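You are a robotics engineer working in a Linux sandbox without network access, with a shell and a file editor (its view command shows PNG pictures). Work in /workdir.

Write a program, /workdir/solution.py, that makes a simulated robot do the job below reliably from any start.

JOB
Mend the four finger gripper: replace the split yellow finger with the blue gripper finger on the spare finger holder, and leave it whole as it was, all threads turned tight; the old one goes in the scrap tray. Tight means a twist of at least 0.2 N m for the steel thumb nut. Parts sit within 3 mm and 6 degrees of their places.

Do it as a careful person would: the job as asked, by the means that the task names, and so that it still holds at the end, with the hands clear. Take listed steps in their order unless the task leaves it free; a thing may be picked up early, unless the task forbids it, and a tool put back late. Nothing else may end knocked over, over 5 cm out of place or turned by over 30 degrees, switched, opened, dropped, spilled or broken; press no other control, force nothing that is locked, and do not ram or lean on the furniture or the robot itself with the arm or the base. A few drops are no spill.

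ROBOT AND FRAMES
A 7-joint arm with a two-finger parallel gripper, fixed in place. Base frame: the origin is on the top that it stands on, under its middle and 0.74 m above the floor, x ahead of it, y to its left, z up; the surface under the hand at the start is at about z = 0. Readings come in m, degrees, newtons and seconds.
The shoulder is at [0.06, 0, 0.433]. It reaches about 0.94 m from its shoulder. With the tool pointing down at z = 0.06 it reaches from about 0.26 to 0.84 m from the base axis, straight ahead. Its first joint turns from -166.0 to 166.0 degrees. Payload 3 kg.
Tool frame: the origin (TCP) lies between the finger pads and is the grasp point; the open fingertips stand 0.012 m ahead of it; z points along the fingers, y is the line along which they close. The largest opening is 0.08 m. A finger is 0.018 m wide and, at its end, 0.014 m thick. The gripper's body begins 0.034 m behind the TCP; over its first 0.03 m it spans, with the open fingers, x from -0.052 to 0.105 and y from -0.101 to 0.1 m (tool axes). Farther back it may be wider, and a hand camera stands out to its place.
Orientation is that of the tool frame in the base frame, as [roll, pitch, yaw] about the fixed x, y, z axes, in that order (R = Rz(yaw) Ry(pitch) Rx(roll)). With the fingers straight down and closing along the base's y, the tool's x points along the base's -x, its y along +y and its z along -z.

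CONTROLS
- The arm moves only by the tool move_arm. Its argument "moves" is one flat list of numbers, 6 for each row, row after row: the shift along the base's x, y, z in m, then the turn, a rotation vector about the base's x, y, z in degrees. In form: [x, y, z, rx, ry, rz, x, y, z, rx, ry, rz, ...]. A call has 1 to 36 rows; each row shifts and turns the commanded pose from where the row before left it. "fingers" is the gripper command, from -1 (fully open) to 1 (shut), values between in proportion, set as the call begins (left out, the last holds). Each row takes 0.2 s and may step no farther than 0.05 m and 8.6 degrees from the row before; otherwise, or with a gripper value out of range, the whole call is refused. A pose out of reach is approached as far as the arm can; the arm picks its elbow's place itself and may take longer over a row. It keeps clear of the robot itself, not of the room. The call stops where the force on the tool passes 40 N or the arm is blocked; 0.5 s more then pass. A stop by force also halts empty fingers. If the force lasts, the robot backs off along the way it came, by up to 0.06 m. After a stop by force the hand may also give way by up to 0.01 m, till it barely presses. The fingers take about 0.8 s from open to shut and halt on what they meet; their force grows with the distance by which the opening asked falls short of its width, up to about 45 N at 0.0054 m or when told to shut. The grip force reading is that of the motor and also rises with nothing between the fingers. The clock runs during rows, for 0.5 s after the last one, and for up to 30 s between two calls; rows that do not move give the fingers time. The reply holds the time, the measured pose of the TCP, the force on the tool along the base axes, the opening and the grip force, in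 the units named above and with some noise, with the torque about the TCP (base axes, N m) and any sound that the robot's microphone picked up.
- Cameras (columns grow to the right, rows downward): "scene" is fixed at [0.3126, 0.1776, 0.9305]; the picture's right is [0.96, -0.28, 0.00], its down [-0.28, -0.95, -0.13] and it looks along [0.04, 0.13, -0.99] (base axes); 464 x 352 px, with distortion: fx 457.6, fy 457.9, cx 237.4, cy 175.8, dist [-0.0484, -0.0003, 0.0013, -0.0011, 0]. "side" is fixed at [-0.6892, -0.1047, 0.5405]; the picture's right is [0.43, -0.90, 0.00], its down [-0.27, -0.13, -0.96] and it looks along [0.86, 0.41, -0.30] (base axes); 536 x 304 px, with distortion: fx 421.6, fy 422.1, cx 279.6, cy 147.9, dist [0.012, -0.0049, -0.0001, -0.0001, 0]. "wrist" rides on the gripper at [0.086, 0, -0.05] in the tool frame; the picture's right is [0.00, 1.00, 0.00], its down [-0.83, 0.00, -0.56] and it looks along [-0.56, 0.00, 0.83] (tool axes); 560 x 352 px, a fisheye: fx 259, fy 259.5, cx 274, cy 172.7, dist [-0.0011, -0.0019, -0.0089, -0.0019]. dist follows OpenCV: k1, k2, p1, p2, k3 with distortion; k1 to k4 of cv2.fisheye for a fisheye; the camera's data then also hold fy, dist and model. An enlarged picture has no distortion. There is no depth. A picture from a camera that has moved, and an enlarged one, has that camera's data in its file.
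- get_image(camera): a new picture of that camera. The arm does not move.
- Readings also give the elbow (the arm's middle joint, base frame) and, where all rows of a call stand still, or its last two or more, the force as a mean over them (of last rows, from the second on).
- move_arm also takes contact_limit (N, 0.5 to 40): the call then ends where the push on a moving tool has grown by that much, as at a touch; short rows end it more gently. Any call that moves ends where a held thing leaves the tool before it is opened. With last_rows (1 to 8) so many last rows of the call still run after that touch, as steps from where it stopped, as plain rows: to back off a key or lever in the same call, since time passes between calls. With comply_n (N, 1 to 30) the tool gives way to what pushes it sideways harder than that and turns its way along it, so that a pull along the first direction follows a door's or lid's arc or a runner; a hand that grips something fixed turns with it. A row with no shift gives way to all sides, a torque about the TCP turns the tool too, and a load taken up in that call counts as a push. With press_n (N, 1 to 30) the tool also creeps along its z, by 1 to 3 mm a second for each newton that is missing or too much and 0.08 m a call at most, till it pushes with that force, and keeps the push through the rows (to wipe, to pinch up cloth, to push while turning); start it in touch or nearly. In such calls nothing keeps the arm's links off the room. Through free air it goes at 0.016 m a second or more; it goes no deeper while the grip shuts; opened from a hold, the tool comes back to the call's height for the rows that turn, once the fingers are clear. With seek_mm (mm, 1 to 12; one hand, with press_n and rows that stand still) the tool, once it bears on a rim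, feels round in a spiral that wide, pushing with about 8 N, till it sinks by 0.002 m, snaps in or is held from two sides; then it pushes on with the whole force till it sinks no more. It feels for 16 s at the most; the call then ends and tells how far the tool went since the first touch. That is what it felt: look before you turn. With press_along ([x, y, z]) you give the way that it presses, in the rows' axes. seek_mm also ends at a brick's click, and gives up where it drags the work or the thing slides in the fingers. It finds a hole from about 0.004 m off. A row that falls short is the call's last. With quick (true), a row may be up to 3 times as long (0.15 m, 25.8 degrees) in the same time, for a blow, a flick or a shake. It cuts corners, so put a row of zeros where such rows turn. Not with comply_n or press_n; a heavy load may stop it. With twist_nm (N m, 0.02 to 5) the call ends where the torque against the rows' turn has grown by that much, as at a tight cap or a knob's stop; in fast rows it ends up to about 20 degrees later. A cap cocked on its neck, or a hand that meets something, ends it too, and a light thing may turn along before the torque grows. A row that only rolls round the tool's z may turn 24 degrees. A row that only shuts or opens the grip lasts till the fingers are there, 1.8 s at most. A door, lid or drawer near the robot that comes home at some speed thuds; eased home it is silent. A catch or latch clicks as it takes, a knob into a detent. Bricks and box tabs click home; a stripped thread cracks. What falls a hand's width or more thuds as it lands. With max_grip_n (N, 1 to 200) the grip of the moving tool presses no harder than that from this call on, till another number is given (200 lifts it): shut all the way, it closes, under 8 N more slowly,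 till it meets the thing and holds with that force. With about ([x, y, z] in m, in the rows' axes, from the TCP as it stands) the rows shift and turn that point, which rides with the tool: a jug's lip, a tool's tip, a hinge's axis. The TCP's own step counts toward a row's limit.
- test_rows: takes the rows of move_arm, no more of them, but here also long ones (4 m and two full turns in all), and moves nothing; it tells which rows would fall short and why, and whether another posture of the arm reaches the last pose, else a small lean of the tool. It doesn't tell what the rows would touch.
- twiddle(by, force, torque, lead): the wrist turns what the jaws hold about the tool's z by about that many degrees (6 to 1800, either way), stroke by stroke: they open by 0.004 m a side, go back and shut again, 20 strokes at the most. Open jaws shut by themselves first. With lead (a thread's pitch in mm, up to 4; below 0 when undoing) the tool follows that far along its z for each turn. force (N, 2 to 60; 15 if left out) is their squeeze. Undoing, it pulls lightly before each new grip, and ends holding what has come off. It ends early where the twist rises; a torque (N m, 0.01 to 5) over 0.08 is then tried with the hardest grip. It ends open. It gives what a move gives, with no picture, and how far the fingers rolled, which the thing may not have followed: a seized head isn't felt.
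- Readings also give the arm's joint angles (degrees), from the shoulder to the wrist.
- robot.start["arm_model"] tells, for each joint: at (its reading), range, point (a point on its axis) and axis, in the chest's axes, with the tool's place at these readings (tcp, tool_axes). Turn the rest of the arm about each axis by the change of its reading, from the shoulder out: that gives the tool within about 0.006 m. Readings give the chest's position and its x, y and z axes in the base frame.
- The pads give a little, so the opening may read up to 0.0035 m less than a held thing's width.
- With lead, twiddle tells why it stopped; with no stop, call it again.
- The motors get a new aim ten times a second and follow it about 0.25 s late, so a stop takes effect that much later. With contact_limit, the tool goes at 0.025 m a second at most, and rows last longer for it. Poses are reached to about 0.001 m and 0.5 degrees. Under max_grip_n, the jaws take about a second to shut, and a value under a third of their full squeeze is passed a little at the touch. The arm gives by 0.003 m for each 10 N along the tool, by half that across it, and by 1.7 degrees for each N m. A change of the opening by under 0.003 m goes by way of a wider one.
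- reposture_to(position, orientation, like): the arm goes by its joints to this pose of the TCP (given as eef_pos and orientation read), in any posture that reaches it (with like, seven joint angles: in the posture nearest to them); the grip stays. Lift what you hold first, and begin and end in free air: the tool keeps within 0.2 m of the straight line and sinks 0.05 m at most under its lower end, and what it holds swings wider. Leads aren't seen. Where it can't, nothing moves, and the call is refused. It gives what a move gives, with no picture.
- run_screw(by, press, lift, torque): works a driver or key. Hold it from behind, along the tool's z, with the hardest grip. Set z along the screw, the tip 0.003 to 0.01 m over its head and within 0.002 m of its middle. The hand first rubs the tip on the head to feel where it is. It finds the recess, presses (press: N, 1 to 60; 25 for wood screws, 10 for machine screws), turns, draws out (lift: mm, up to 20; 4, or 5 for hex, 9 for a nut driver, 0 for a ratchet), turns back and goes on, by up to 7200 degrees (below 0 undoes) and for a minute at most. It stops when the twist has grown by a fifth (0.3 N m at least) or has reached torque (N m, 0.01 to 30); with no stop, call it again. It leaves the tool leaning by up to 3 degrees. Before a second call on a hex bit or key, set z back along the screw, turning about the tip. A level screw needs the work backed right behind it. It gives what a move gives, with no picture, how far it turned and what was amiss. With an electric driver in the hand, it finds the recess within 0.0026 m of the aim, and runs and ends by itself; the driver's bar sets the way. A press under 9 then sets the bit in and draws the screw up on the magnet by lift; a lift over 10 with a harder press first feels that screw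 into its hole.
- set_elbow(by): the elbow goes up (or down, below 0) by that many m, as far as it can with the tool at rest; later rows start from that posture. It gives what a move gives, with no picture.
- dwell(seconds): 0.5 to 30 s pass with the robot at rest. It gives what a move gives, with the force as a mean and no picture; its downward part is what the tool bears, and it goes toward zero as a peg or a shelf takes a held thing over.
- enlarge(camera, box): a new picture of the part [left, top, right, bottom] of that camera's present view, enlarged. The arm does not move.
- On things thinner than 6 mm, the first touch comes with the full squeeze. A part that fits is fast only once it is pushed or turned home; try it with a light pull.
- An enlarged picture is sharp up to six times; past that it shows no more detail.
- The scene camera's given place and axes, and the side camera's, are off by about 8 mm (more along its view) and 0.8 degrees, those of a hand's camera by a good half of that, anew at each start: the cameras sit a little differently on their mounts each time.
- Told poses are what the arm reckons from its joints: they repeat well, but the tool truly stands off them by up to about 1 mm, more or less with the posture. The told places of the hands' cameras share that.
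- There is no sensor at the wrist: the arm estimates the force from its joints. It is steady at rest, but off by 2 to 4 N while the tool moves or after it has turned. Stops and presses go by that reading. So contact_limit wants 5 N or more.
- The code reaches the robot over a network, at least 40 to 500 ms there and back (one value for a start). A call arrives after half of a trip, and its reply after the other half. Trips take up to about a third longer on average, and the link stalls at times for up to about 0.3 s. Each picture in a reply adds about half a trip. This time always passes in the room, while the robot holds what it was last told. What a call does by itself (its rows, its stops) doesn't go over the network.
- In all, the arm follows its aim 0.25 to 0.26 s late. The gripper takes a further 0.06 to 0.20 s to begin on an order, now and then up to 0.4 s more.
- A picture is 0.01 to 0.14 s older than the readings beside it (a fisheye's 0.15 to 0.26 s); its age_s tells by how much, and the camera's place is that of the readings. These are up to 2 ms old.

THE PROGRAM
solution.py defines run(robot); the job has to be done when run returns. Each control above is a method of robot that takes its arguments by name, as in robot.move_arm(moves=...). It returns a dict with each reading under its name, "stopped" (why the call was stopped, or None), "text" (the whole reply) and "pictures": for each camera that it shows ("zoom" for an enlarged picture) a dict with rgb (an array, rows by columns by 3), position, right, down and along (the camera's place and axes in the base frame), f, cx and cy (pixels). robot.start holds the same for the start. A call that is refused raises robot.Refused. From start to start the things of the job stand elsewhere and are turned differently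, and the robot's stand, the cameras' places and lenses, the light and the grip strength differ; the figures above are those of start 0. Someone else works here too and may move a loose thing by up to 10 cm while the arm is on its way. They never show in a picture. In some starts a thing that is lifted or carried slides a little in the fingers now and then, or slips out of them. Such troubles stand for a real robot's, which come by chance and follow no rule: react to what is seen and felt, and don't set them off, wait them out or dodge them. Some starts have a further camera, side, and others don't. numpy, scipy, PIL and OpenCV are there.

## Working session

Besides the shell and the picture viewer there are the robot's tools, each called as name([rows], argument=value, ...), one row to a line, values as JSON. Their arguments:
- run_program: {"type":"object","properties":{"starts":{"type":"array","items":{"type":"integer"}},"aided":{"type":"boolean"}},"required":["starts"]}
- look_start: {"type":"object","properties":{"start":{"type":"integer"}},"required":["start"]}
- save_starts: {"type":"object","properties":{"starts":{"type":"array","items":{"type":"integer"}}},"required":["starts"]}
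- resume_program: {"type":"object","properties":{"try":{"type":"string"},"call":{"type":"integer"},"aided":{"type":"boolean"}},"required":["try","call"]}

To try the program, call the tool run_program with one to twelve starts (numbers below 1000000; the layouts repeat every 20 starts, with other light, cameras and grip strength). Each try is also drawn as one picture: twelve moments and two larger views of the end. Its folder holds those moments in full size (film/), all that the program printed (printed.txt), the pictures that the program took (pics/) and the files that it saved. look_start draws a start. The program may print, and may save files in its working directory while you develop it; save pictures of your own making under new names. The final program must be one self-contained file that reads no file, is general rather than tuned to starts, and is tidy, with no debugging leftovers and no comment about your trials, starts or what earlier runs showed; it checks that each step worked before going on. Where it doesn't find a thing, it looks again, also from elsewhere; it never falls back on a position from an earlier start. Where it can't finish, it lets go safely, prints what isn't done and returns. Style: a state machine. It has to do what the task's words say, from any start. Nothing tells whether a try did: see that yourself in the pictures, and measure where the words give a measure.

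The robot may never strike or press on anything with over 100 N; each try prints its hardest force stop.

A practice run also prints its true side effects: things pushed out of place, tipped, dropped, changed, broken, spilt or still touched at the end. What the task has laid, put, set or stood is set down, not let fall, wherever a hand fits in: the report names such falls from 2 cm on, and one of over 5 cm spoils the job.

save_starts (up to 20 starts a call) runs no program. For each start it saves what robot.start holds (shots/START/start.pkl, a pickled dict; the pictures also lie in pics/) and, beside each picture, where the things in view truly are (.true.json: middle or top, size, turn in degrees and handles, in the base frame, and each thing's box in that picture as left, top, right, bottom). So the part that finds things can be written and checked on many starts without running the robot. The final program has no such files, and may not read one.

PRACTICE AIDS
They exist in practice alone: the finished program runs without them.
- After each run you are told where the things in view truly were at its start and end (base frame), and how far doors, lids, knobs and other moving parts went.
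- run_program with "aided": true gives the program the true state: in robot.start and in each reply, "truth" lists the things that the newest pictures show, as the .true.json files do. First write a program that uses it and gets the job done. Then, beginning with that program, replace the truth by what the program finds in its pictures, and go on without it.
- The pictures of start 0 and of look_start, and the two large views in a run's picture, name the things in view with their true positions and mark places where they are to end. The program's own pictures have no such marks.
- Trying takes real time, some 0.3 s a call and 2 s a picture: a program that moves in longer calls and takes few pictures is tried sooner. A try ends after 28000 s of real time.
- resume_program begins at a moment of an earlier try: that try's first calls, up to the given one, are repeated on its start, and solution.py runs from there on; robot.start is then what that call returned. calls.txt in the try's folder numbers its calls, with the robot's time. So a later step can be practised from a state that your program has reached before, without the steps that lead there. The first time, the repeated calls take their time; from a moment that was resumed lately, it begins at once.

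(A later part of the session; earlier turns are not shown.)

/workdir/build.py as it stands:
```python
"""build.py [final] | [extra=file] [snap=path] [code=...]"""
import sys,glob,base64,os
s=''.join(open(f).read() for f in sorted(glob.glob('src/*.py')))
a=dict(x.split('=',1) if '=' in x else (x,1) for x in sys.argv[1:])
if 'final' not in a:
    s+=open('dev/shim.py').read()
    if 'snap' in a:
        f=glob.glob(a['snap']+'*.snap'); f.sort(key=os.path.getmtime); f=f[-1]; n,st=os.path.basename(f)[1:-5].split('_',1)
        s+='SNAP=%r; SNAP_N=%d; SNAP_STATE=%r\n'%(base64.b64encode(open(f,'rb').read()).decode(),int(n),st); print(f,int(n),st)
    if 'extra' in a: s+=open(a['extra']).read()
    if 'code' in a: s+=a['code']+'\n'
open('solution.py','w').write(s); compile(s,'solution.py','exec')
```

```bash
cd /workdir && wc -l src/*.py dev/shim.py build.py && cat src/10_geom.py src/20_kin.py src/30_shapes.py
```

```text
  111 src/10_geom.py
   60 src/20_kin.py
  161 src/30_shapes.py
  213 src/40_vision.py
  125 src/45_finding.py
   59 src/50_parts.py
  110 src/55_arm.py
  177 src/60_pilot.py
  198 src/65_eyes.py
  146 src/70_plans.py
  290 src/80_job.py
   97 dev/shim.py
   12 build.py
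 1759 total
"""Mends the four finger gripper: takes it apart, scraps the split finger, fits the spare, closes it again."""

import copy
from dataclasses import dataclass
from functools import cached_property, lru_cache
from itertools import islice, product
from operator import itemgetter

import cv2
import numpy as np
from scipy import ndimage
from scipy.spatial import ConvexHull
from scipy.spatial.transform import Rotation

UP = np.array([0.0, 0.0, 1.0])
SAME = np.eye(4)
HEAD = itemgetter(0)


class Trouble(Exception):
    """A step did not work out."""


class Slipped(Trouble):
    """The held part has left the jaws."""


# ---------------------------------------------------------------- geometry

def pose(position=(0, 0, 0), turn=(0, 0, 0)):
    """4 x 4 transform from a position and a rotation vector in degrees."""
    matrix = np.eye(4)
    matrix[:3, :3] = Rotation.from_rotvec(turn, degrees=True).as_matrix()
    matrix[:3, 3] = position
    return matrix


def yawed(degrees, position=(0, 0, 0)):
    return pose(position, (0, 0, degrees))


def hand_pose(position, yaw, lean=0.0):
    """Tool pointing down, its camera towards `yaw` and raised by `lean`."""
    return yawed(yaw, position) @ pose(turn=(180, 0, 0)) @ pose(turn=(0, lean, 0))


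def raised(matrix, height):
    return pose(height * UP) @ matrix


def at_height(matrix, z):
    return raised(matrix, z - matrix[2, 3])


def inverse(matrix):
    return np.linalg.inv(matrix)


def apply(matrix, points):
    return np.asarray(points, float) @ matrix[:3, :3].T + matrix[:3, 3]


def heading(vector):
    return np.degrees(np.arctan2(vector[1], vector[0]))


def spun(matrix, degrees):
    """Turned about the vertical through its own origin."""
    return yawed(degrees, matrix[:3, 3]) @ pose(-matrix[:3, 3]) @ matrix


def tilt_of(matrix):
    return np.degrees(np.arccos(np.clip(matrix[2, 2], -1, 1)))


def wrap(degrees, period=360.0):
    return (degrees + period / 2) % period - period / 2


def difference(a, b):
    """Shift (m) and turn (rotation vector, degrees) that lead from pose a to pose b."""
    turn = Rotation.from_matrix(b[:3, :3] @ a[:3, :3].T).as_rotvec(degrees=True)
    return b[:3, 3] - a[:3, 3], turn


def apart(a, b):
    """Level distance between two poses."""
    return np.linalg.norm(a[:2, 3] - b[:2, 3])


def between(a, b, stride, swing):
    """Poses after a up to b, at most `stride` m and `swing` degrees apart."""
    shift, turn = difference(a, b)
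    count = int(max(1, np.ceil(np.linalg.norm(shift) / stride), np.ceil(np.linalg.norm(turn) / swing)))
    steps = []
    for share in np.arange(1, count + 1) / count:
        step = pose(turn=turn * share) @ a
        step[:3, 3] = a[:3, 3] + shift * share
        steps.append(step)
    return steps


def along(poses, stride, swing):
    steps = []
    for a, b in zip(poses, poses[1:]):
        steps += between(a, b, stride, swing)
    return steps


def unit(vectors):
    return vectors / np.maximum(np.linalg.norm(vectors, axis=-1, keepdims=True), 1e-12)


# ---------------------------------------------------------------- arm model

class Kinematics:
    """The arm's joints, for many postures at once."""

    def __init__(self, start):
        model, chest = start["arm_model"], np.array(start["chest position"])
        self.rest = np.array(model["at"])
        self.low, self.high = np.array(model["range"], float).T
        self.low[3] = max(self.low[3], 42)      # a straighter elbow leaves no reach in hand
        self.points = np.array(model["point"]) + chest
        self.axes = unit(np.array(model["axis"]))
        self.cross = np.array([np.cross(np.eye(3), axis) for axis in self.axes])
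        self.tool = pose(np.array(model["tcp"]) + chest)
        self.tool[:3, :3] = Rotation.from_matrix(np.array(model["tool_axes"]).T).as_matrix()

    def forward(self, joints):
        """Tool poses, points on the joint axes, and the axes."""
        angles = np.radians(joints - self.rest)[:, :, None, None]
        turns = np.eye(3) + np.sin(angles) * self.cross + (1 - np.cos(angles)) * (self.cross @ self.cross)
        frame = np.tile(np.eye(4), (len(joints), 1, 1))
        points, axes = [], []
        for i, point in enumerate(self.points):
            points.append(frame[:, :3, :3] @ point + frame[:, :3, 3])
            axes.append(frame[:, :3, :3] @ self.axes[i])
            frame[:, :3, :3] = frame[:, :3, :3] @ turns[:, i]
            frame[:, :3, 3] = points[-1] - frame[:, :3, :3] @ point
        return frame @ self.tool, np.stack(points, 1), np.stack(axes, 1)

    def tool_at(self, joints):
        return self.forward(joints[None])[0][0]

    def solve(self, joints, goal, rounds):
        """Go to `goal` by the least joint motion, as the robot does. Also tells which postures got there."""
        for _ in range(rounds):
            tool, points, axes = self.forward(joints)
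            turn = Rotation.from_matrix(goal[:3, :3] @ tool[:, :3, :3].transpose(0, 2, 1)).as_rotvec()
            error = np.hstack([goal[:3, 3] - tool[:, :3, 3], turn])
            columns = np.concatenate([np.cross(axes, tool[:, None, :3, 3] - points), axes], 2)
            gram = columns.transpose(0, 2, 1) @ columns + 1e-5 * np.eye(6)
            step = (columns @ np.linalg.solve(gram, error[:, :, None]))[:, :, 0]
            joints = joints + np.degrees(step * np.minimum(1, 0.4 / (np.abs(step).max(1, keepdims=True) + 1e-9)))
        return joints, np.abs(error).max(1) < 0.004

    def postures(self, goal):
        """A spread of all postures that reach `goal`."""
        random, middle = np.random.default_rng(0), (self.low + self.high) / 2
        joints = random.uniform(self.low, self.high, (250, 7))
        for rounds, copies, slack in ((25, 4, 40), (8, 4, 15), (8, 0, 0)):
            joints, reached = self.solve(joints, goal, rounds)
            joints = wrap(joints - middle) + middle
            joints = joints[reached & (self.margin(joints) > -slack)]
            joints = joints[np.unique(np.round(joints / (10 + slack)), axis=0, return_index=True)[1]]
            joints = np.vstack([joints, *(random.normal(joints, slack) for _ in range(copies))])
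        return joints

    def margin(self, joints):
        return np.minimum(joints - self.low, self.high - joints).min(1)


# ---------------------------------------------------------------- shapes

def oblong(x, y, corner=0.0, middle=(0, 0)):
    """Outline of a rectangle with half sides x and y and rounded corners."""
    angles = np.radians([a + b for a in (0, 90, 180, 270) for b in ((0, 30, 60, 90) if corner else (45,))])
    signs = np.repeat([(1, 1), (-1, 1), (-1, -1), (1, -1)], len(angles) // 4, axis=0)
    return middle + signs * (x - corner, y - corner) + corner * np.c_[np.cos(angles), np.sin(angles)]


def circle(radius, middle=(0, 0), count=24):
    angles = np.linspace(0, 2 * np.pi, count, endpoint=False)
    return middle + radius * np.c_[np.cos(angles), np.sin(angles)]


def level(outline, *heights):
    """The outline laid at each height: an edge, or the corners of a prism."""
    return np.vstack([np.c_[outline, np.full(len(outline), z)] for z in heights])


def box(xs, ys, zs):
    return np.array([(x, y, z) for x in xs for y in ys for z in zs])


class Shape:
    """Convex solids, with the sharp edges and round flanks by which a camera can tell their pose."""

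    def __init__(self, solids, edges=(), flanks=(), spacing=0.002):
        hulls = [ConvexHull(corners) for corners in solids]
        self.corners = [hull.points[hull.vertices] for hull in hulls]
        self.planes = [np.unique(hull.equations.round(6), axis=0) for hull in hulls]
        self.vertices = np.vstack(self.corners)
        self.triangles = np.vstack([hull.points[hull.simplices] for hull in hulls])
        self.extent = self.vertices.min(0), self.vertices.max(0)
        points, tangents = [np.zeros((0, 3))], [np.zeros((0, 3))]
        for loop in edges:
            for a, b in zip(loop, np.roll(loop, -1, 0)):
                count = int(max(1, round(np.linalg.norm(b - a) / spacing)))
                points.append(a + (b - a) * (np.arange(count)[:, None] + 0.5) / count)
                tangents.append(np.tile(unit(b - a), (count, 1)))
        self.edges, self.tangents = np.vstack(points), np.vstack(tangents)
        self.flanks = np.vstack([np.zeros((0, 6)), *flanks])

    def bottom(self, place):
        return apply(place, self.vertices)[:, 2].min()

    def middle(self, place):
        return apply(place, np.mean(self.extent, 0))

    @lru_cache(maxsize=None)
    def cloud(self, spacing):
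        """Points spread over the surface."""
        points = []
        for a, b, c in self.triangles:
            count = int(max(np.linalg.norm([b - a, c - a, c - b], axis=1)) / spacing) + 1
            i, j = np.array([(i, j) for i in range(count + 1) for j in range(count + 1 - i)]).T / count
            points.append(a + i[:, None] * (b - a) + j[:, None] * (c - a))
        points = np.vstack(points)
        spread = points[np.unique(np.round(points / spacing), axis=0, return_index=True)[1]]
        return np.vstack([spread, self.vertices])

    def gap(self, points, within=0.03):
        """Least distance from the points to the shape, up to `within`; below 0 inside."""
        near = points[((points > self.extent[0] - within) & (points < self.extent[1] + within)).all(1)]
        if not len(near):
            return within
        return min((near @ planes[:, :3].T + planes[:, 3]).max(1).min(initial=within) for planes in self.planes)

    def hides(self, points, eye, slack):
        """Which points lie behind the shape, grown by `slack`, as seen from the eye."""
        hidden = np.zeros(len(points), bool)
        for planes in self.planes:
            height = points @ planes[:, :3].T + planes[:, 3] - slack
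            rise = (eye - points) @ planes[:, :3].T + 1e-12
            crossing = -height / rise
            hidden |= np.where(rise < 0, crossing, 0).max(1, initial=0) < np.where(rise > 0, crossing, 1).min(1, initial=1)
        return hidden


def flank(outline, *heights):
    """Outermost points of an upright round wall, each with its outward normal."""
    normals = circle(1.0, count=60)
    points = level(outline[np.argmax(normals @ outline.T, 1)], *heights)
    return np.hstack([points, level(normals, *np.zeros(len(heights)))])


def cross_outline(length, corner):
    block, bar = oblong(0.040, 0.045, 0.006), oblong(length, 0.017, corner)
    quarter = np.vstack([bar[:4], [(0.040, 0.017)], block[:4]])
    half = np.vstack([quarter, quarter[::-1] * (-1, 1)])
    return np.vstack([half, -half]), block, bar


# The gripper to be mended, in its own frame: x along the studs' line, z up from the table.
SLOTS = [(x, y) for x in (-0.020, 0.020) for y in (-0.025, 0.025)]
STUDS = [(-0.068, 0.0), (0.068, 0.0)]
POCKET_Z, BODY_Z, PLATE_Z, SPACER_Z, NUT_Z, STUD_Z = 0.066, 0.072, 0.076, 0.085, 0.0975, 0.103


def make_plate():
    outline, block, bar = cross_outline(0.102, 0.006)
    holes = [oblong(0.0115, 0.0096, middle=(x, 1.008 * y)) for x, y in SLOTS]
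    holes += [circle(0.0045, stud, 12) for stud in STUDS]
    return Shape([level(part, -0.004, 0.004) for part in (block, bar)],
                 [level(loop, z) for loop in [outline, *holes] for z in (-0.004, 0.004)], spacing=0.003)


def make_body():
    outline, block, bar = cross_outline(0.080, 0.008)
    solids = [level(block, 0.05, BODY_Z), level(bar, 0.05, BODY_Z), level(circle(0.04, count=12), 0, 0.05),
              box((-0.047, 0.047), (-0.047, 0.047), (0, 0.012)), *PORT.corners]
    pockets = [oblong(0.0135, 0.0135, middle=slot) for slot in SLOTS]
    return Shape(solids, [level(loop, BODY_Z) for loop in [outline, *pockets]])


def make_finger():
    """Standing on its flange, the bellows towards +x."""
    def section(z, count):
        front, side = (np.interp(z, (0.012, 0.055, 0.092), sizes) for sizes in ((0.0087, 0.0083, 0.0048), (0.0105, 0.0101, 0.0075)))
        angles = np.linspace(-np.pi / 2, np.pi / 2, count)
        belly = np.c_[(front + 0.002) * np.cos(angles) - 0.002, side * np.sin(angles)]
        return np.vstack([(-0.008, 0.0004 - side), belly, (-0.008, side - 0.0004)])

    corner = np.array([(0.013, 0.008), (0.0118, 0.0118), (0.008, 0.013)])
    flange = np.vstack([apply(yawed(turn), level(corner, 0))[:, :2] for turn in (0, 90, 180, 270)])
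    stem = [level(section(z, 7), z) for z in (0.006, 0.055, 0.094)] + [level(oblong(0.004, 0.004, middle=(-0.004, 0)), 0.098)]
    beads = [flank(section(z, 41), z - 0.001, z + 0.001) for z in np.linspace(0.0118, 0.0923, 8)]
    return Shape([level(flange, 0, 0.006), np.vstack(stem)], [level(flange, 0), level(flange, 0.006)], beads)


PORT = Shape([box((-0.018, -0.002), (0.03, 0.058), (0.015, 0.04))])
PLATE, BODY, FINGER = make_plate(), make_body(), make_finger()
BODY_TOP = Shape([level(outline, BODY_Z - 0.001, 0.08) for outline in cross_outline(0.102, 0.006)[1:]])
STUD = Shape([level(circle(0.004, count=12), BODY_Z, STUD_Z)], [level(circle(0.003, count=12), STUD_Z)],
             [flank(circle(0.004, count=60), *np.linspace(0.083, 0.1, 6))])
NUT = Shape([level(circle(0.0128, count=12), -0.0025, 0.0075), level(circle(0.008, count=12), -0.0075, 0)],
            [level(circle(radius), z) for radius, z in ((0.01235, 0.0075), (0.00505, 0.0075), (0.01275, -0.002), (0.008, -0.0075))],
            [flank(circle(0.0128, count=60), -0.001, 0.002, 0.005)])
SPACER = Shape([level(circle(0.01, count=12), -0.005, 0.005)],
               [level(circle(radius), side * z) for radius, z in ((0.01, 0.0042), (0.0045, 0.005)) for side in (-1, 1)],
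               [flank(circle(0.01, count=60), -0.002, 0.002)])
TRAY_FLOOR = 0.004
TRAY = Shape([level(oblong(0.075, 0.055, 0.008), 0, TRAY_FLOOR),
              *(box((side * 0.071, side * 0.075), (-0.052, 0.052), (0, 0.03)) for side in (-1, 1)),
              *(box((-0.072, 0.072), (side * 0.051, side * 0.055), (0, 0.03)) for side in (-1, 1))],
             [level(oblong(0.075, 0.055, 0.008), 0.03)], spacing=0.006)
LEAFLET = Shape([np.vstack([box((-0.6, 0.6), (0, -0.4), (0,)), box((-0.6, 0.6), (-0.175, -0.4), (0.27,))])])
STAND = Shape([box((-0.2, 0.148), (-0.222, 0.222), (0, 0.102))])

# The robot's own hand, in the tool frame; a jaw is given for the opening 0.
PALM = Shape([box((-0.019, 0.019), (-0.102, 0.102), (-0.034, -0.06)), box((-0.03, 0.03), (-0.102, 0.102), (-0.06, -0.105)),
              box((-0.053, -0.02), (-0.016, 0.016), (-0.044, -0.082)), box((0.074, 0.106), (-0.015, 0.015), (-0.042, -0.075)),
              np.vstack([box((0.02, 0.03), (-0.012, 0.012), (-0.085, -0.105)), box((0.075, 0.09), (-0.012, 0.012), (-0.06, -0.08))]),
              level(circle(0.052, count=12), -0.1, -0.2)])
JAW = Shape([box((-0.009, 0.009), (0, 0.014), (-0.012, 0.012)),
             np.vstack([box((-0.009, 0.009), (0.004, 0.015), (-0.008,)), box((-0.0105, 0.0105), (0.01, 0.029), (-0.034,))])])


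def jaws(tool, opening):
    return [(JAW, tool @ yawed(turn) @ pose((0, opening / 2, 0))) for turn in (0, 180)]
```

```bash
cd /workdir && cat src/40_vision.py src/45_finding.py src/50_parts.py
```

```text
# ---------------------------------------------------------------- pictures

class View:
    """A picture with its camera's pose, and with `screens`: things that ride in front of the camera."""

    def __init__(self, picture, frame=None, screens=()):
        self.rgb = np.asarray(picture["rgb"])
        self.size = np.array(self.rgb.shape[1::-1])
        if frame is None:
            frame = pose(picture["position"])
            frame[:3, :3] = Rotation.from_matrix(np.array([picture[axis] for axis in ("right", "down", "along")]).T).as_matrix()
        self.frame, self.screens = frame, list(screens)
        self.focal = np.array([picture["f"], picture.get("fy", picture["f"])])
        self.centre = np.array([picture["cx"], picture["cy"]])
        self.fisheye = picture.get("model") == "fisheye"
        self.lens = np.array(picture.get("dist", np.zeros(5)), float)
        self.blurs = {}

    def relative_to(self, origin):
        view, back = copy.copy(self), inverse(origin)
        view.frame, view.screens = back @ self.frame, [(shape, back @ place) for shape, place in self.screens]
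        return view

    @property
    def eye(self):
        return self.frame[:3, 3]

    def spread(self, angle):
        """Distance from the picture's centre, in focal lengths, at this angle off the camera's axis."""
        if self.fisheye:
            return angle * np.polyval([*self.lens[::-1], 1], angle ** 2)
        return np.tan(angle) * np.polyval([*self.lens[1::-1], 1], np.tan(angle) ** 2)

    def project(self, points):
        x, y, z = np.moveaxis((points - self.eye) @ self.frame[:3, :3], -1, 0)
        radius = np.hypot(x, y) + 1e-12
        length = self.spread(np.minimum(np.arctan2(radius, z), 1.4 if self.fisheye else 1.1))
        return np.stack([x, y], -1) * (length / radius)[..., None] * self.focal + self.centre

    def ray(self, pixel):
        offset = (pixel - self.centre) / self.focal
        angles = np.linspace(0, 1.1, 500)
        angle = np.interp(np.linalg.norm(offset), self.spread(angles), angles)
        return self.frame[:3, :3] @ np.r_[np.sin(angle) * unit(offset), np.cos(angle)]

    def spot(self, pixel, z):
        """The point at height z that the pixel shows."""
        ray = self.ray(pixel)
        return self.eye + ray * (z - self.eye[2]) / min(ray[2], -0.05)

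    def scale(self, point):
        """Pixels to a metre at this point."""
        return np.linalg.norm(np.diff(self.project(point + np.outer([0, 0.001], self.frame[:3, 0])), axis=0)) / 0.001

    def paint(self, things, grow=0):
        """Mask of the pixels that the things cover."""
        mask = np.zeros(self.size[::-1], np.uint8)
        for shape, place in things:
            pixels = np.rint(8 * self.project(apply(place, shape.vertices))).astype(np.int32)
            for corners in np.split(pixels, np.cumsum([len(corners) for corners in shape.corners])[:-1]):
                cv2.fillConvexPoly(mask, cv2.convexHull(corners), 1, cv2.LINE_8, 3)
        return grown(mask, grow)

    @cached_property
    def shades(self):
        """For each pixel: the logarithms of red over green and of blue over green."""
        red, green, blue = cv2.split(np.log(cv2.GaussianBlur(self.rgb.astype(np.float32), (0, 0), 0.8) + 6))
        return np.dstack([red - green, blue - green])

    def shows(self, pixels, border=3):
        inside = ((pixels > border) & (pixels < self.size - 1 - border)).all(-1)
        if self.fisheye:
            inside &= np.linalg.norm(pixels - self.centre, axis=-1) < self.focal[0]
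        return inside

    def hidden(self, points, screens, slack):
        hidden = np.zeros(len(points), bool)
        for shape, place in screens:
            back = inverse(place)
            hidden |= shape.hides(apply(back, points), apply(back, self.eye), slack)
        return hidden

    def blurred(self, sigma):
        key = round(2 * np.log2(max(sigma, 0.7)))
        if key not in self.blurs:
            self.blurs[key] = cv2.GaussianBlur(np.sqrt(self.rgb.astype(np.float32) + 10), (0, 0), 2 ** (key / 2))
        return self.blurs[key]


def grown(mask, pixels):
    return cv2.dilate(mask.astype(np.uint8), np.ones((2 * int(pixels) + 1,) * 2, np.uint8)) > 0


def sample(image, pixels):
    grid = pixels.reshape(len(pixels), -1, 2).astype(np.float32)
    values = cv2.remap(image, grid, None, cv2.INTER_LINEAR, borderMode=cv2.BORDER_REPLICATE)
    return values.reshape(pixels.shape[:-1] + image.shape[2:])


def visible_edges(view, things, screens):
    """Points on the edges and outlines of the things that the view shows, with their directions."""
    points, tangents = [], []
    for shape, place in things:
        flanks, normals = apply(place, shape.flanks[:, :3]), shape.flanks[:, 3:] @ place[:3, :3].T
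        rays = unit(flanks - view.eye)
        grazing = np.abs((rays * normals).sum(1)) < 0.06 * np.linalg.norm(np.cross(rays, place[:3, 2]), axis=1)
        points += [apply(place, shape.edges), flanks[grazing]]
        tangents += [shape.tangents @ place[:3, :3].T, unit(np.cross(rays, normals)[grazing])]
    points, tangents = np.vstack(points), np.vstack(tangents)
    keep = view.shows(view.project(points)) & (np.abs((unit(points - view.eye) * tangents).sum(1)) < 0.95)
    points, tangents = points[keep], tangents[keep]
    keep = ~view.hidden(points, things, -0.0005) & ~view.hidden(points, screens, -0.0003) & ~view.hidden(points, view.screens, 0.001)
    return points[keep], tangents[keep]


OFFSETS = np.linspace(-1, 1, 41)


def edge_profiles(view, things, screens, origin, reach):
    """For each edge point, the contrast found across it within `reach`, and how the point answers to
    a shift and turn of the things (6 columns) and of the camera (6 columns)."""
    points, tangents = visible_edges(view, things, screens)
    if len(points) < 2:
        return np.zeros((0, len(OFFSETS))), np.zeros((0, 12)), np.zeros(0)
    across = unit(np.cross(tangents, points - view.eye))
    pixels = view.project(points)
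    lengthwise = unit(view.project(points + 1e-4 * tangents) - pixels)
    normal = lengthwise[:, ::-1] * (1, -1)
    scale = ((view.project(points + 1e-4 * across) - pixels) * normal).sum(1) / 1e-4
    blur = max(0.7, np.median(np.abs(scale)) * reach / 20)
    line = pixels[:, None] + (scale * reach)[:, None, None] * OFFSETS[:, None] * normal[:, None]
    image, step, side = view.blurred(blur), blur * normal[:, None], 2 * blur * lengthwise[:, None]
    change = sum(sample(image, line + k * side + step) - sample(image, line + k * side - step) for k in (-1, 0, 1)) / 3
    drift = (sample(image, line + side / 2) - sample(image, line - side / 2))
    contrast = np.maximum(np.linalg.norm(change, axis=2) - np.linalg.norm(drift, axis=2), 0) * view.shows(line)
    axes = view.frame[:3, :3]
    answer = np.hstack([across, np.cross(points - origin, across), -across @ axes, -np.cross(points - view.eye, across) @ axes])
    answer[:, [3, 4, 5, 9, 10, 11]] *= np.pi / 180
    return contrast, answer, 1 / np.abs(scale)


def best_shift(contrast, answer, reach):
    """The change, in units of its likely size, that lays the most edge points on edges."""
    strength = np.pad(contrast / (contrast + 1.0), ((0, 0), (1, 1)))
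    rows, random = np.arange(len(strength)), np.random.default_rng(0)
    tries = np.vstack([np.zeros(answer.shape[1]), random.uniform(-1, 1, (2500, answer.shape[1]))])
    for spread in (0.2, 0.1, 0.05, 0.02):
        columns = np.clip(np.rint((tries @ answer.T / reach + 1) * (len(OFFSETS) - 1) / 2) + 1, 0, len(OFFSETS) + 1)
        score = strength[rows, columns.astype(int)].mean(1) * (1 - 0.03 * (tries ** 2).sum(1))
        best = tries[np.argsort(-score)[:20]]
        tries = np.vstack([best, np.repeat(best, 30, 0) + spread * random.normal(size=(600, answer.shape[1]))])
    return best[0]


def nearest_edges(contrast, reach):
    """How far from each point the likeliest edge lies, and how clear it is."""
    peaks = (contrast[:, 1:-1] > contrast[:, :-2]) & (contrast[:, 1:-1] >= contrast[:, 2:])
    clear = peaks * contrast[:, 1:-1] / (contrast[:, 1:-1] + 0.4)
    column = np.argmax(clear * np.exp(-2 * OFFSETS[1:-1] ** 2), 1)
    rows = np.arange(len(contrast))
    before, at, after = (contrast[rows, column + k] for k in (0, 1, 2))
    between_samples = np.clip((after - before) / (2 * (2 * at - before - after) + 1e-9), -0.5, 0.5)
    return reach * (OFFSETS[column + 1] + between_samples * (OFFSETS[1] - OFFSETS[0])), clear[rows, column]


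def fit(parts, place, views, doubt, screens=(), camera_doubt=(0, 0)):
    """Pose at which the edges of the parts (shapes with poses relative to `place`) match the views.

    `doubt` tells how far `place` may be off along and about the base axes (m, degrees); with
    `camera_doubt` the camera's mount is corrected too. Also gives the share of the edges that was found.
    """
    doubt = np.r_[doubt, np.repeat(camera_doubt, 3)]
    free, total = doubt > 0, np.zeros(np.count_nonzero(doubt))
    reach, searched = None, 0
    for remaining in range(7, -1, -1):
        things = [(shape, place @ offset) for shape, offset in parts]

        def measure(distance):
            found = [edge_profiles(view, things, screens, place[:3, 3], distance) for view in views]
            contrast, answer, pixel = (np.concatenate(column) for column in zip(*found))
            return contrast, answer[:, free] * doubt[free], pixel

        if reach is None:
            _, answer, pixel = measure(0.002)
            if len(answer) < 12:
                return place, 0.0
            finest = max(0.0007, 2.5 * np.median(pixel))
            reach = first = max(finest, 1.2 * np.percentile(np.linalg.norm(answer, axis=1), 90))
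        contrast, answer, pixel = measure(reach)
        if len(answer) < 12:
            return place, 0.0
        distance, clear = nearest_edges(contrast, reach)
        noise = np.hypot(0.00015, 0.6 * pixel)
        if remaining == 0:
            return place, float(np.mean((clear > 0.45) & (np.abs(distance) < 2 * noise)))
        if searched < 2 and reach > 1.5 * finest:
            change = best_shift(contrast, answer * reach / first, reach) * reach / first
            searched += 1
        else:
            change = np.zeros(len(total))
            for _ in range(6):
                weight = clear ** 2 / (noise ** 2 + (distance - answer @ change) ** 2) / 4
                normal = (answer.T * weight) @ answer + np.eye(len(total))
                change = np.linalg.solve(normal, (answer.T * weight) @ distance - total)
        total += change
        step = np.zeros(12)
        step[free] = change * doubt[free]
        place = pose(place[:3, 3] + step[:3], step[3:6]) @ pose(-place[:3, 3]) @ place
        for view in views:
            view.frame = view.frame @ pose(step[6:9], step[9:])
        reach = max(finest, reach / 2.5)


# ---------------------------------------------------------------- finding things by colour

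def greenish_shade(view):
    """A first guess at the table's shade in this view."""
    shades = view.shades.reshape(-1, 2)
    return np.median(shades[np.argsort(shades[:, 0] + 0.3 * shades[:, 1])[:len(shades) // 4]], 0)


def colours(view, table):
    """Masks of the colours in the view, told by how they differ from the table's shade."""
    red, blue = np.moveaxis(view.shades - table, -1, 0)
    masks = {"table": np.hypot(red, blue) < 0.08, "blue": (blue - red > 0.2) & (blue > 0.12),
             "red": (red > 0.6) & (red + 2 * blue > 0), "yellow": (red > 0.25) & (red - blue > 0.62) & (red + 2 * blue <= 0)}
    return {**masks, "plain": ~np.any(list(masks.values()), 0)}


def highlights(view, width):
    """Mask of the patches, narrower than `width` pixels, that are lighter than what is around them."""
    grey = cv2.GaussianBlur(view.rgb.mean(2).astype(np.float32), (0, 0), 0.8)
    return grey > 1.3 * cv2.morphologyEx(grey, cv2.MORPH_OPEN, np.ones((int(width) | 1,) * 2, np.uint8)) + 8


def blobs(mask, least):
    """Middles and areas of the mask's patches, the largest first."""
    _, _, stats, middles = cv2.connectedComponentsWithStats(mask.astype(np.uint8))
    areas = stats[1:, cv2.CC_STAT_AREA]
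    return [(middles[1 + i], areas[i]) for i in np.argsort(-areas) if areas[i] >= least]


def slot_pose(slot):
    return yawed(90 * np.sign(slot[1]), (*slot, POCKET_Z))


def find_gripper(view):
    """Score (up to 1), rough pose and split finger's slot for the best match of the whole gripper in the view."""
    masks = {name: cv2.GaussianBlur(mask.astype(np.float32), (0, 0), 1.0) for name, mask in colours(view, greenish_shade(view)).items()}
    stem = np.array([(x, y, z) for x, y in circle(0.005, count=3) for z in np.linspace(0.025, 0.09, 5)])
    tabs = level(np.array(list(product((-0.095, -0.085, -0.05, 0.05, 0.085, 0.095), (-0.011, 0.011)))), 0.08)
    around = level(np.array([*product((-0.095, 0.095), (-0.045, 0.045)), (-0.125, 0), (0.125, 0)]), 0.08)
    random, best = np.random.default_rng(0), (0.0, None, None)
    for (pixel, _), split in product(blobs(masks["yellow"] > 0.5, 8)[:12], [slot for slot in SLOTS if slot[1] > 0]):
        samples = [(apply(slot_pose(slot), stem), "yellow" if slot == split else "blue") for slot in SLOTS]
        samples += [(tabs, "plain"), (around, "table")]
        tries = np.c_[random.normal(view.spot(pixel, 0.125)[:2], 0.012, (1500, 2)), random.uniform(-np.pi, np.pi, 1500)]
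        for spread in (0.004, 0.002, 0.001, 0):
            cos, sin, shares = np.cos(tries[:, 2:]), np.sin(tries[:, 2:]), []
            for points, colour in samples:
                x, y, z = (points - (*split, 0)).T
                placed = np.stack([tries[:, :1] + cos * x - sin * y, tries[:, 1:2] + sin * x + cos * y, z + 0 * cos], -1)
                pixels = view.project(placed)
                shares.append((sample(masks[colour], pixels) * view.shows(pixels)).mean(1))
            score = np.mean(np.sqrt(shares), 0) ** 2
            x, y, yaw = tries[np.argmax(score)]
            tries = np.repeat(tries[np.argsort(-score)[:20]], 25, 0) + random.normal(size=(500, 3)) * spread * (1, 1, 25)
        if score.max() > best[0]:
            best = (score.max(), yawed(np.degrees(yaw), (x, y, 0)) @ pose((-split[0], -split[1], 0)), split)
    return best


class Match:
    """Tells how well a shape's outline fits the patch of its colour in a view; `skip` masks what can't be judged."""

    def __init__(self, view, shape, colour, skip):
        self.view, self.shape, self.colour, self.judged = view, shape, colour, ~skip

    def __call__(self, place):
        inside = self.view.paint([(self.shape, place)])
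        rim = grown(inside, max(2, 0.004 * self.view.scale(place[:3, 3]))) & ~inside & self.judged
        seen = inside & self.judged
        if seen.sum() < max(6, 0.15 * inside.sum()):
            return 0.24
        return self.colour[seen].mean() - self.colour[rim].sum() / (rim.sum() + 1)


def climb(score, place, stride, swing):
    """Shifts and spins the place for as long as its score grows."""
    best = score(place)
    for size in (1.0, 1.0, 0.5, 0.5, 0.25):
        for step in [*np.eye(3), *-np.eye(3)] if swing else [*np.eye(3)[:2], *-np.eye(3)[:2]]:
            trial = pose((*(size * stride * step[:2]), 0)) @ spun(place, size * swing * step[2])
            if (value := score(trial)) > best:
                best, place = value, trial
    return best, place


class TableMap:
    """Where bare table has been seen around the gripper, in the gripper's frame."""

    CELL, HALF = 0.005, 120

    def __init__(self, base):
        self.base = base
        steps = np.arange(-self.HALF, self.HALF + 1) * self.CELL
        self.points = apply(base, np.dstack([*np.meshgrid(steps, steps), np.zeros((len(steps),) * 2)]))
        self.votes = np.zeros(self.points.shape[:2])

    def add(self, view, table):
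        pixels = view.project(self.points)
        self.votes += sample(table.astype(np.float32), pixels) * view.shows(pixels)

    def bare(self):
        bare = ndimage.binary_opening(ndimage.binary_closing(self.votes > 0.8), iterations=2)
        patches = ndimage.label(bare)[0]
        near = patches[self.HALF - 30:self.HALF + 30, self.HALF - 30:self.HALF + 30]
        return patches == np.bincount(near[near > 0], minlength=2).argmax()

    def room(self, points):
        """Distance from each point to the nearest place not known as bare table."""
        distance = ndimage.distance_transform_edt(np.pad(self.bare()[1:-1, 1:-1], 1)) * self.CELL
        cells = np.clip(np.rint(apply(inverse(self.base), points)[..., :2] / self.CELL).astype(int) + self.HALF, 0, 2 * self.HALF)
        return distance[cells[..., 1], cells[..., 0]]

    def leaflet(self):
        """Pose of the leaflet's foot: the straight border of the table on that long side of the gripper where it is nearer."""
        bare, columns, borders = self.bare(), np.arange(self.HALF - 36, self.HALF + 37), []
        for side in (-1, 1):
            strip = bare[self.HALF::side, columns]
            depth = (len(strip) - np.argmax(strip[::-1], 0)) * self.CELL * strip.any(0)
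            x = (columns - self.HALF) * self.CELL
            lines = np.array(list(product(np.arange(-0.3, 0.3, 0.01), np.arange(0.07, 0.6, 0.003))))
            slope, middle = lines[np.argmax(np.exp(-((lines[:, :1] * x + lines[:, 1:] - depth) / 0.006) ** 2).sum(1))]
            borders.append((middle, yawed(np.degrees(np.arctan(side * slope)) + 90 * (side + 1), (0, side * middle, 0))))
        return self.base @ min(borders, key=HEAD)[1]


# ---------------------------------------------------------------- the parts

@dataclass(frozen=True, eq=False)
class Kind:
    shape: Shape
    colour: str
    rests: tuple            # ways in which it can lie, each with the turn about the vertical after which it looks the same
    holds: tuple = ()       # where to grip it: point, closing direction (None if round), width, cost
    entries: tuple = ()     # heights over its seat at which it has to find its way in
    lean: float = 17.0      # of the hand that carries it
    rise: float = 0.0       # of the grasp point over the hold, for a grip with the jaws' tips
    squeeze: float = 30.0


ON_SIDE, OVERTURNED = pose(turn=(0, 90, 0)), pose(turn=(0, 180, 0))
FINGER_RESTS = ((SAME, 360), *((pose(turn=(0, 94, 0)) @ yawed(roll), 360) for roll in (0, 90, 180, 270)))
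FINGER_HOLDS = (((-0.001, 0, 0.079), (1, 0, 0), 0.015, 0.0), ((-0.002, 0, 0.079), (0, 1, 0), 0.018, 1.0))
BLUE_FINGER = Kind(FINGER, "blue", FINGER_RESTS, FINGER_HOLDS, (0.006,), lean=10.0)
YELLOW_FINGER = Kind(FINGER, "yellow", FINGER_RESTS, FINGER_HOLDS, (0.006,), lean=10.0)
RETAINER = Kind(PLATE, "plain", ((SAME, 180),), tuple(((x, 0, 0), (0, 1, 0), 0.034, 0.0) for x in (-0.089, 0.089)),
                (0.092, 0.031), lean=26.0, squeeze=200.0)
RED_SPACER = Kind(SPACER, "red", ((SAME, 0), (ON_SIDE, 180)), (((0, 0, 0), None, 0.02, 0.0),), (0.023,), lean=17.0, rise=0.0095)
THUMB_NUT = Kind(NUT, "plain", ((SAME, 0), (ON_SIDE, 360), (OVERTURNED, 0)), (((0, 0, 0.002), None, 0.0256, 0.0),), (0.013,), lean=14.0, rise=0.008)
SCRAP_TRAY = Kind(TRAY, "red", ((SAME, 180),))


@dataclass(eq=False)
class Part:
    name: str
    kind: Kind
    layer: int = 0              # parts of a higher layer hold those of a lower one down
    seat: np.ndarray = None     # its place on the gripper
    place: np.ndarray = None    # where it was last known to be
    lost: bool = False
    threaded: bool = False
    tight: bool = False
    tries: int = 0

    @property
    def shape(self):
        return self.kind.shape

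    @property
    def round(self):
        return self.kind.rests[0][1] == 0

    @property
    def mounted(self):
        """On the gripper, at its seat or on the way to it."""
        if self.place is None or self.seat is None:
            return False
        return apart(self.place, self.seat) < 0.015 and self.place[2, 3] > self.seat[2, 3] - 0.005 and tilt_of(self.place) < 35

    @property
    def seated(self):
        shift, turn = difference(self.seat, self.place)
        return np.abs(shift).max() < 0.0025 and tilt_of(self.place) < 5 and (self.round or abs(turn[2]) < 5)
```

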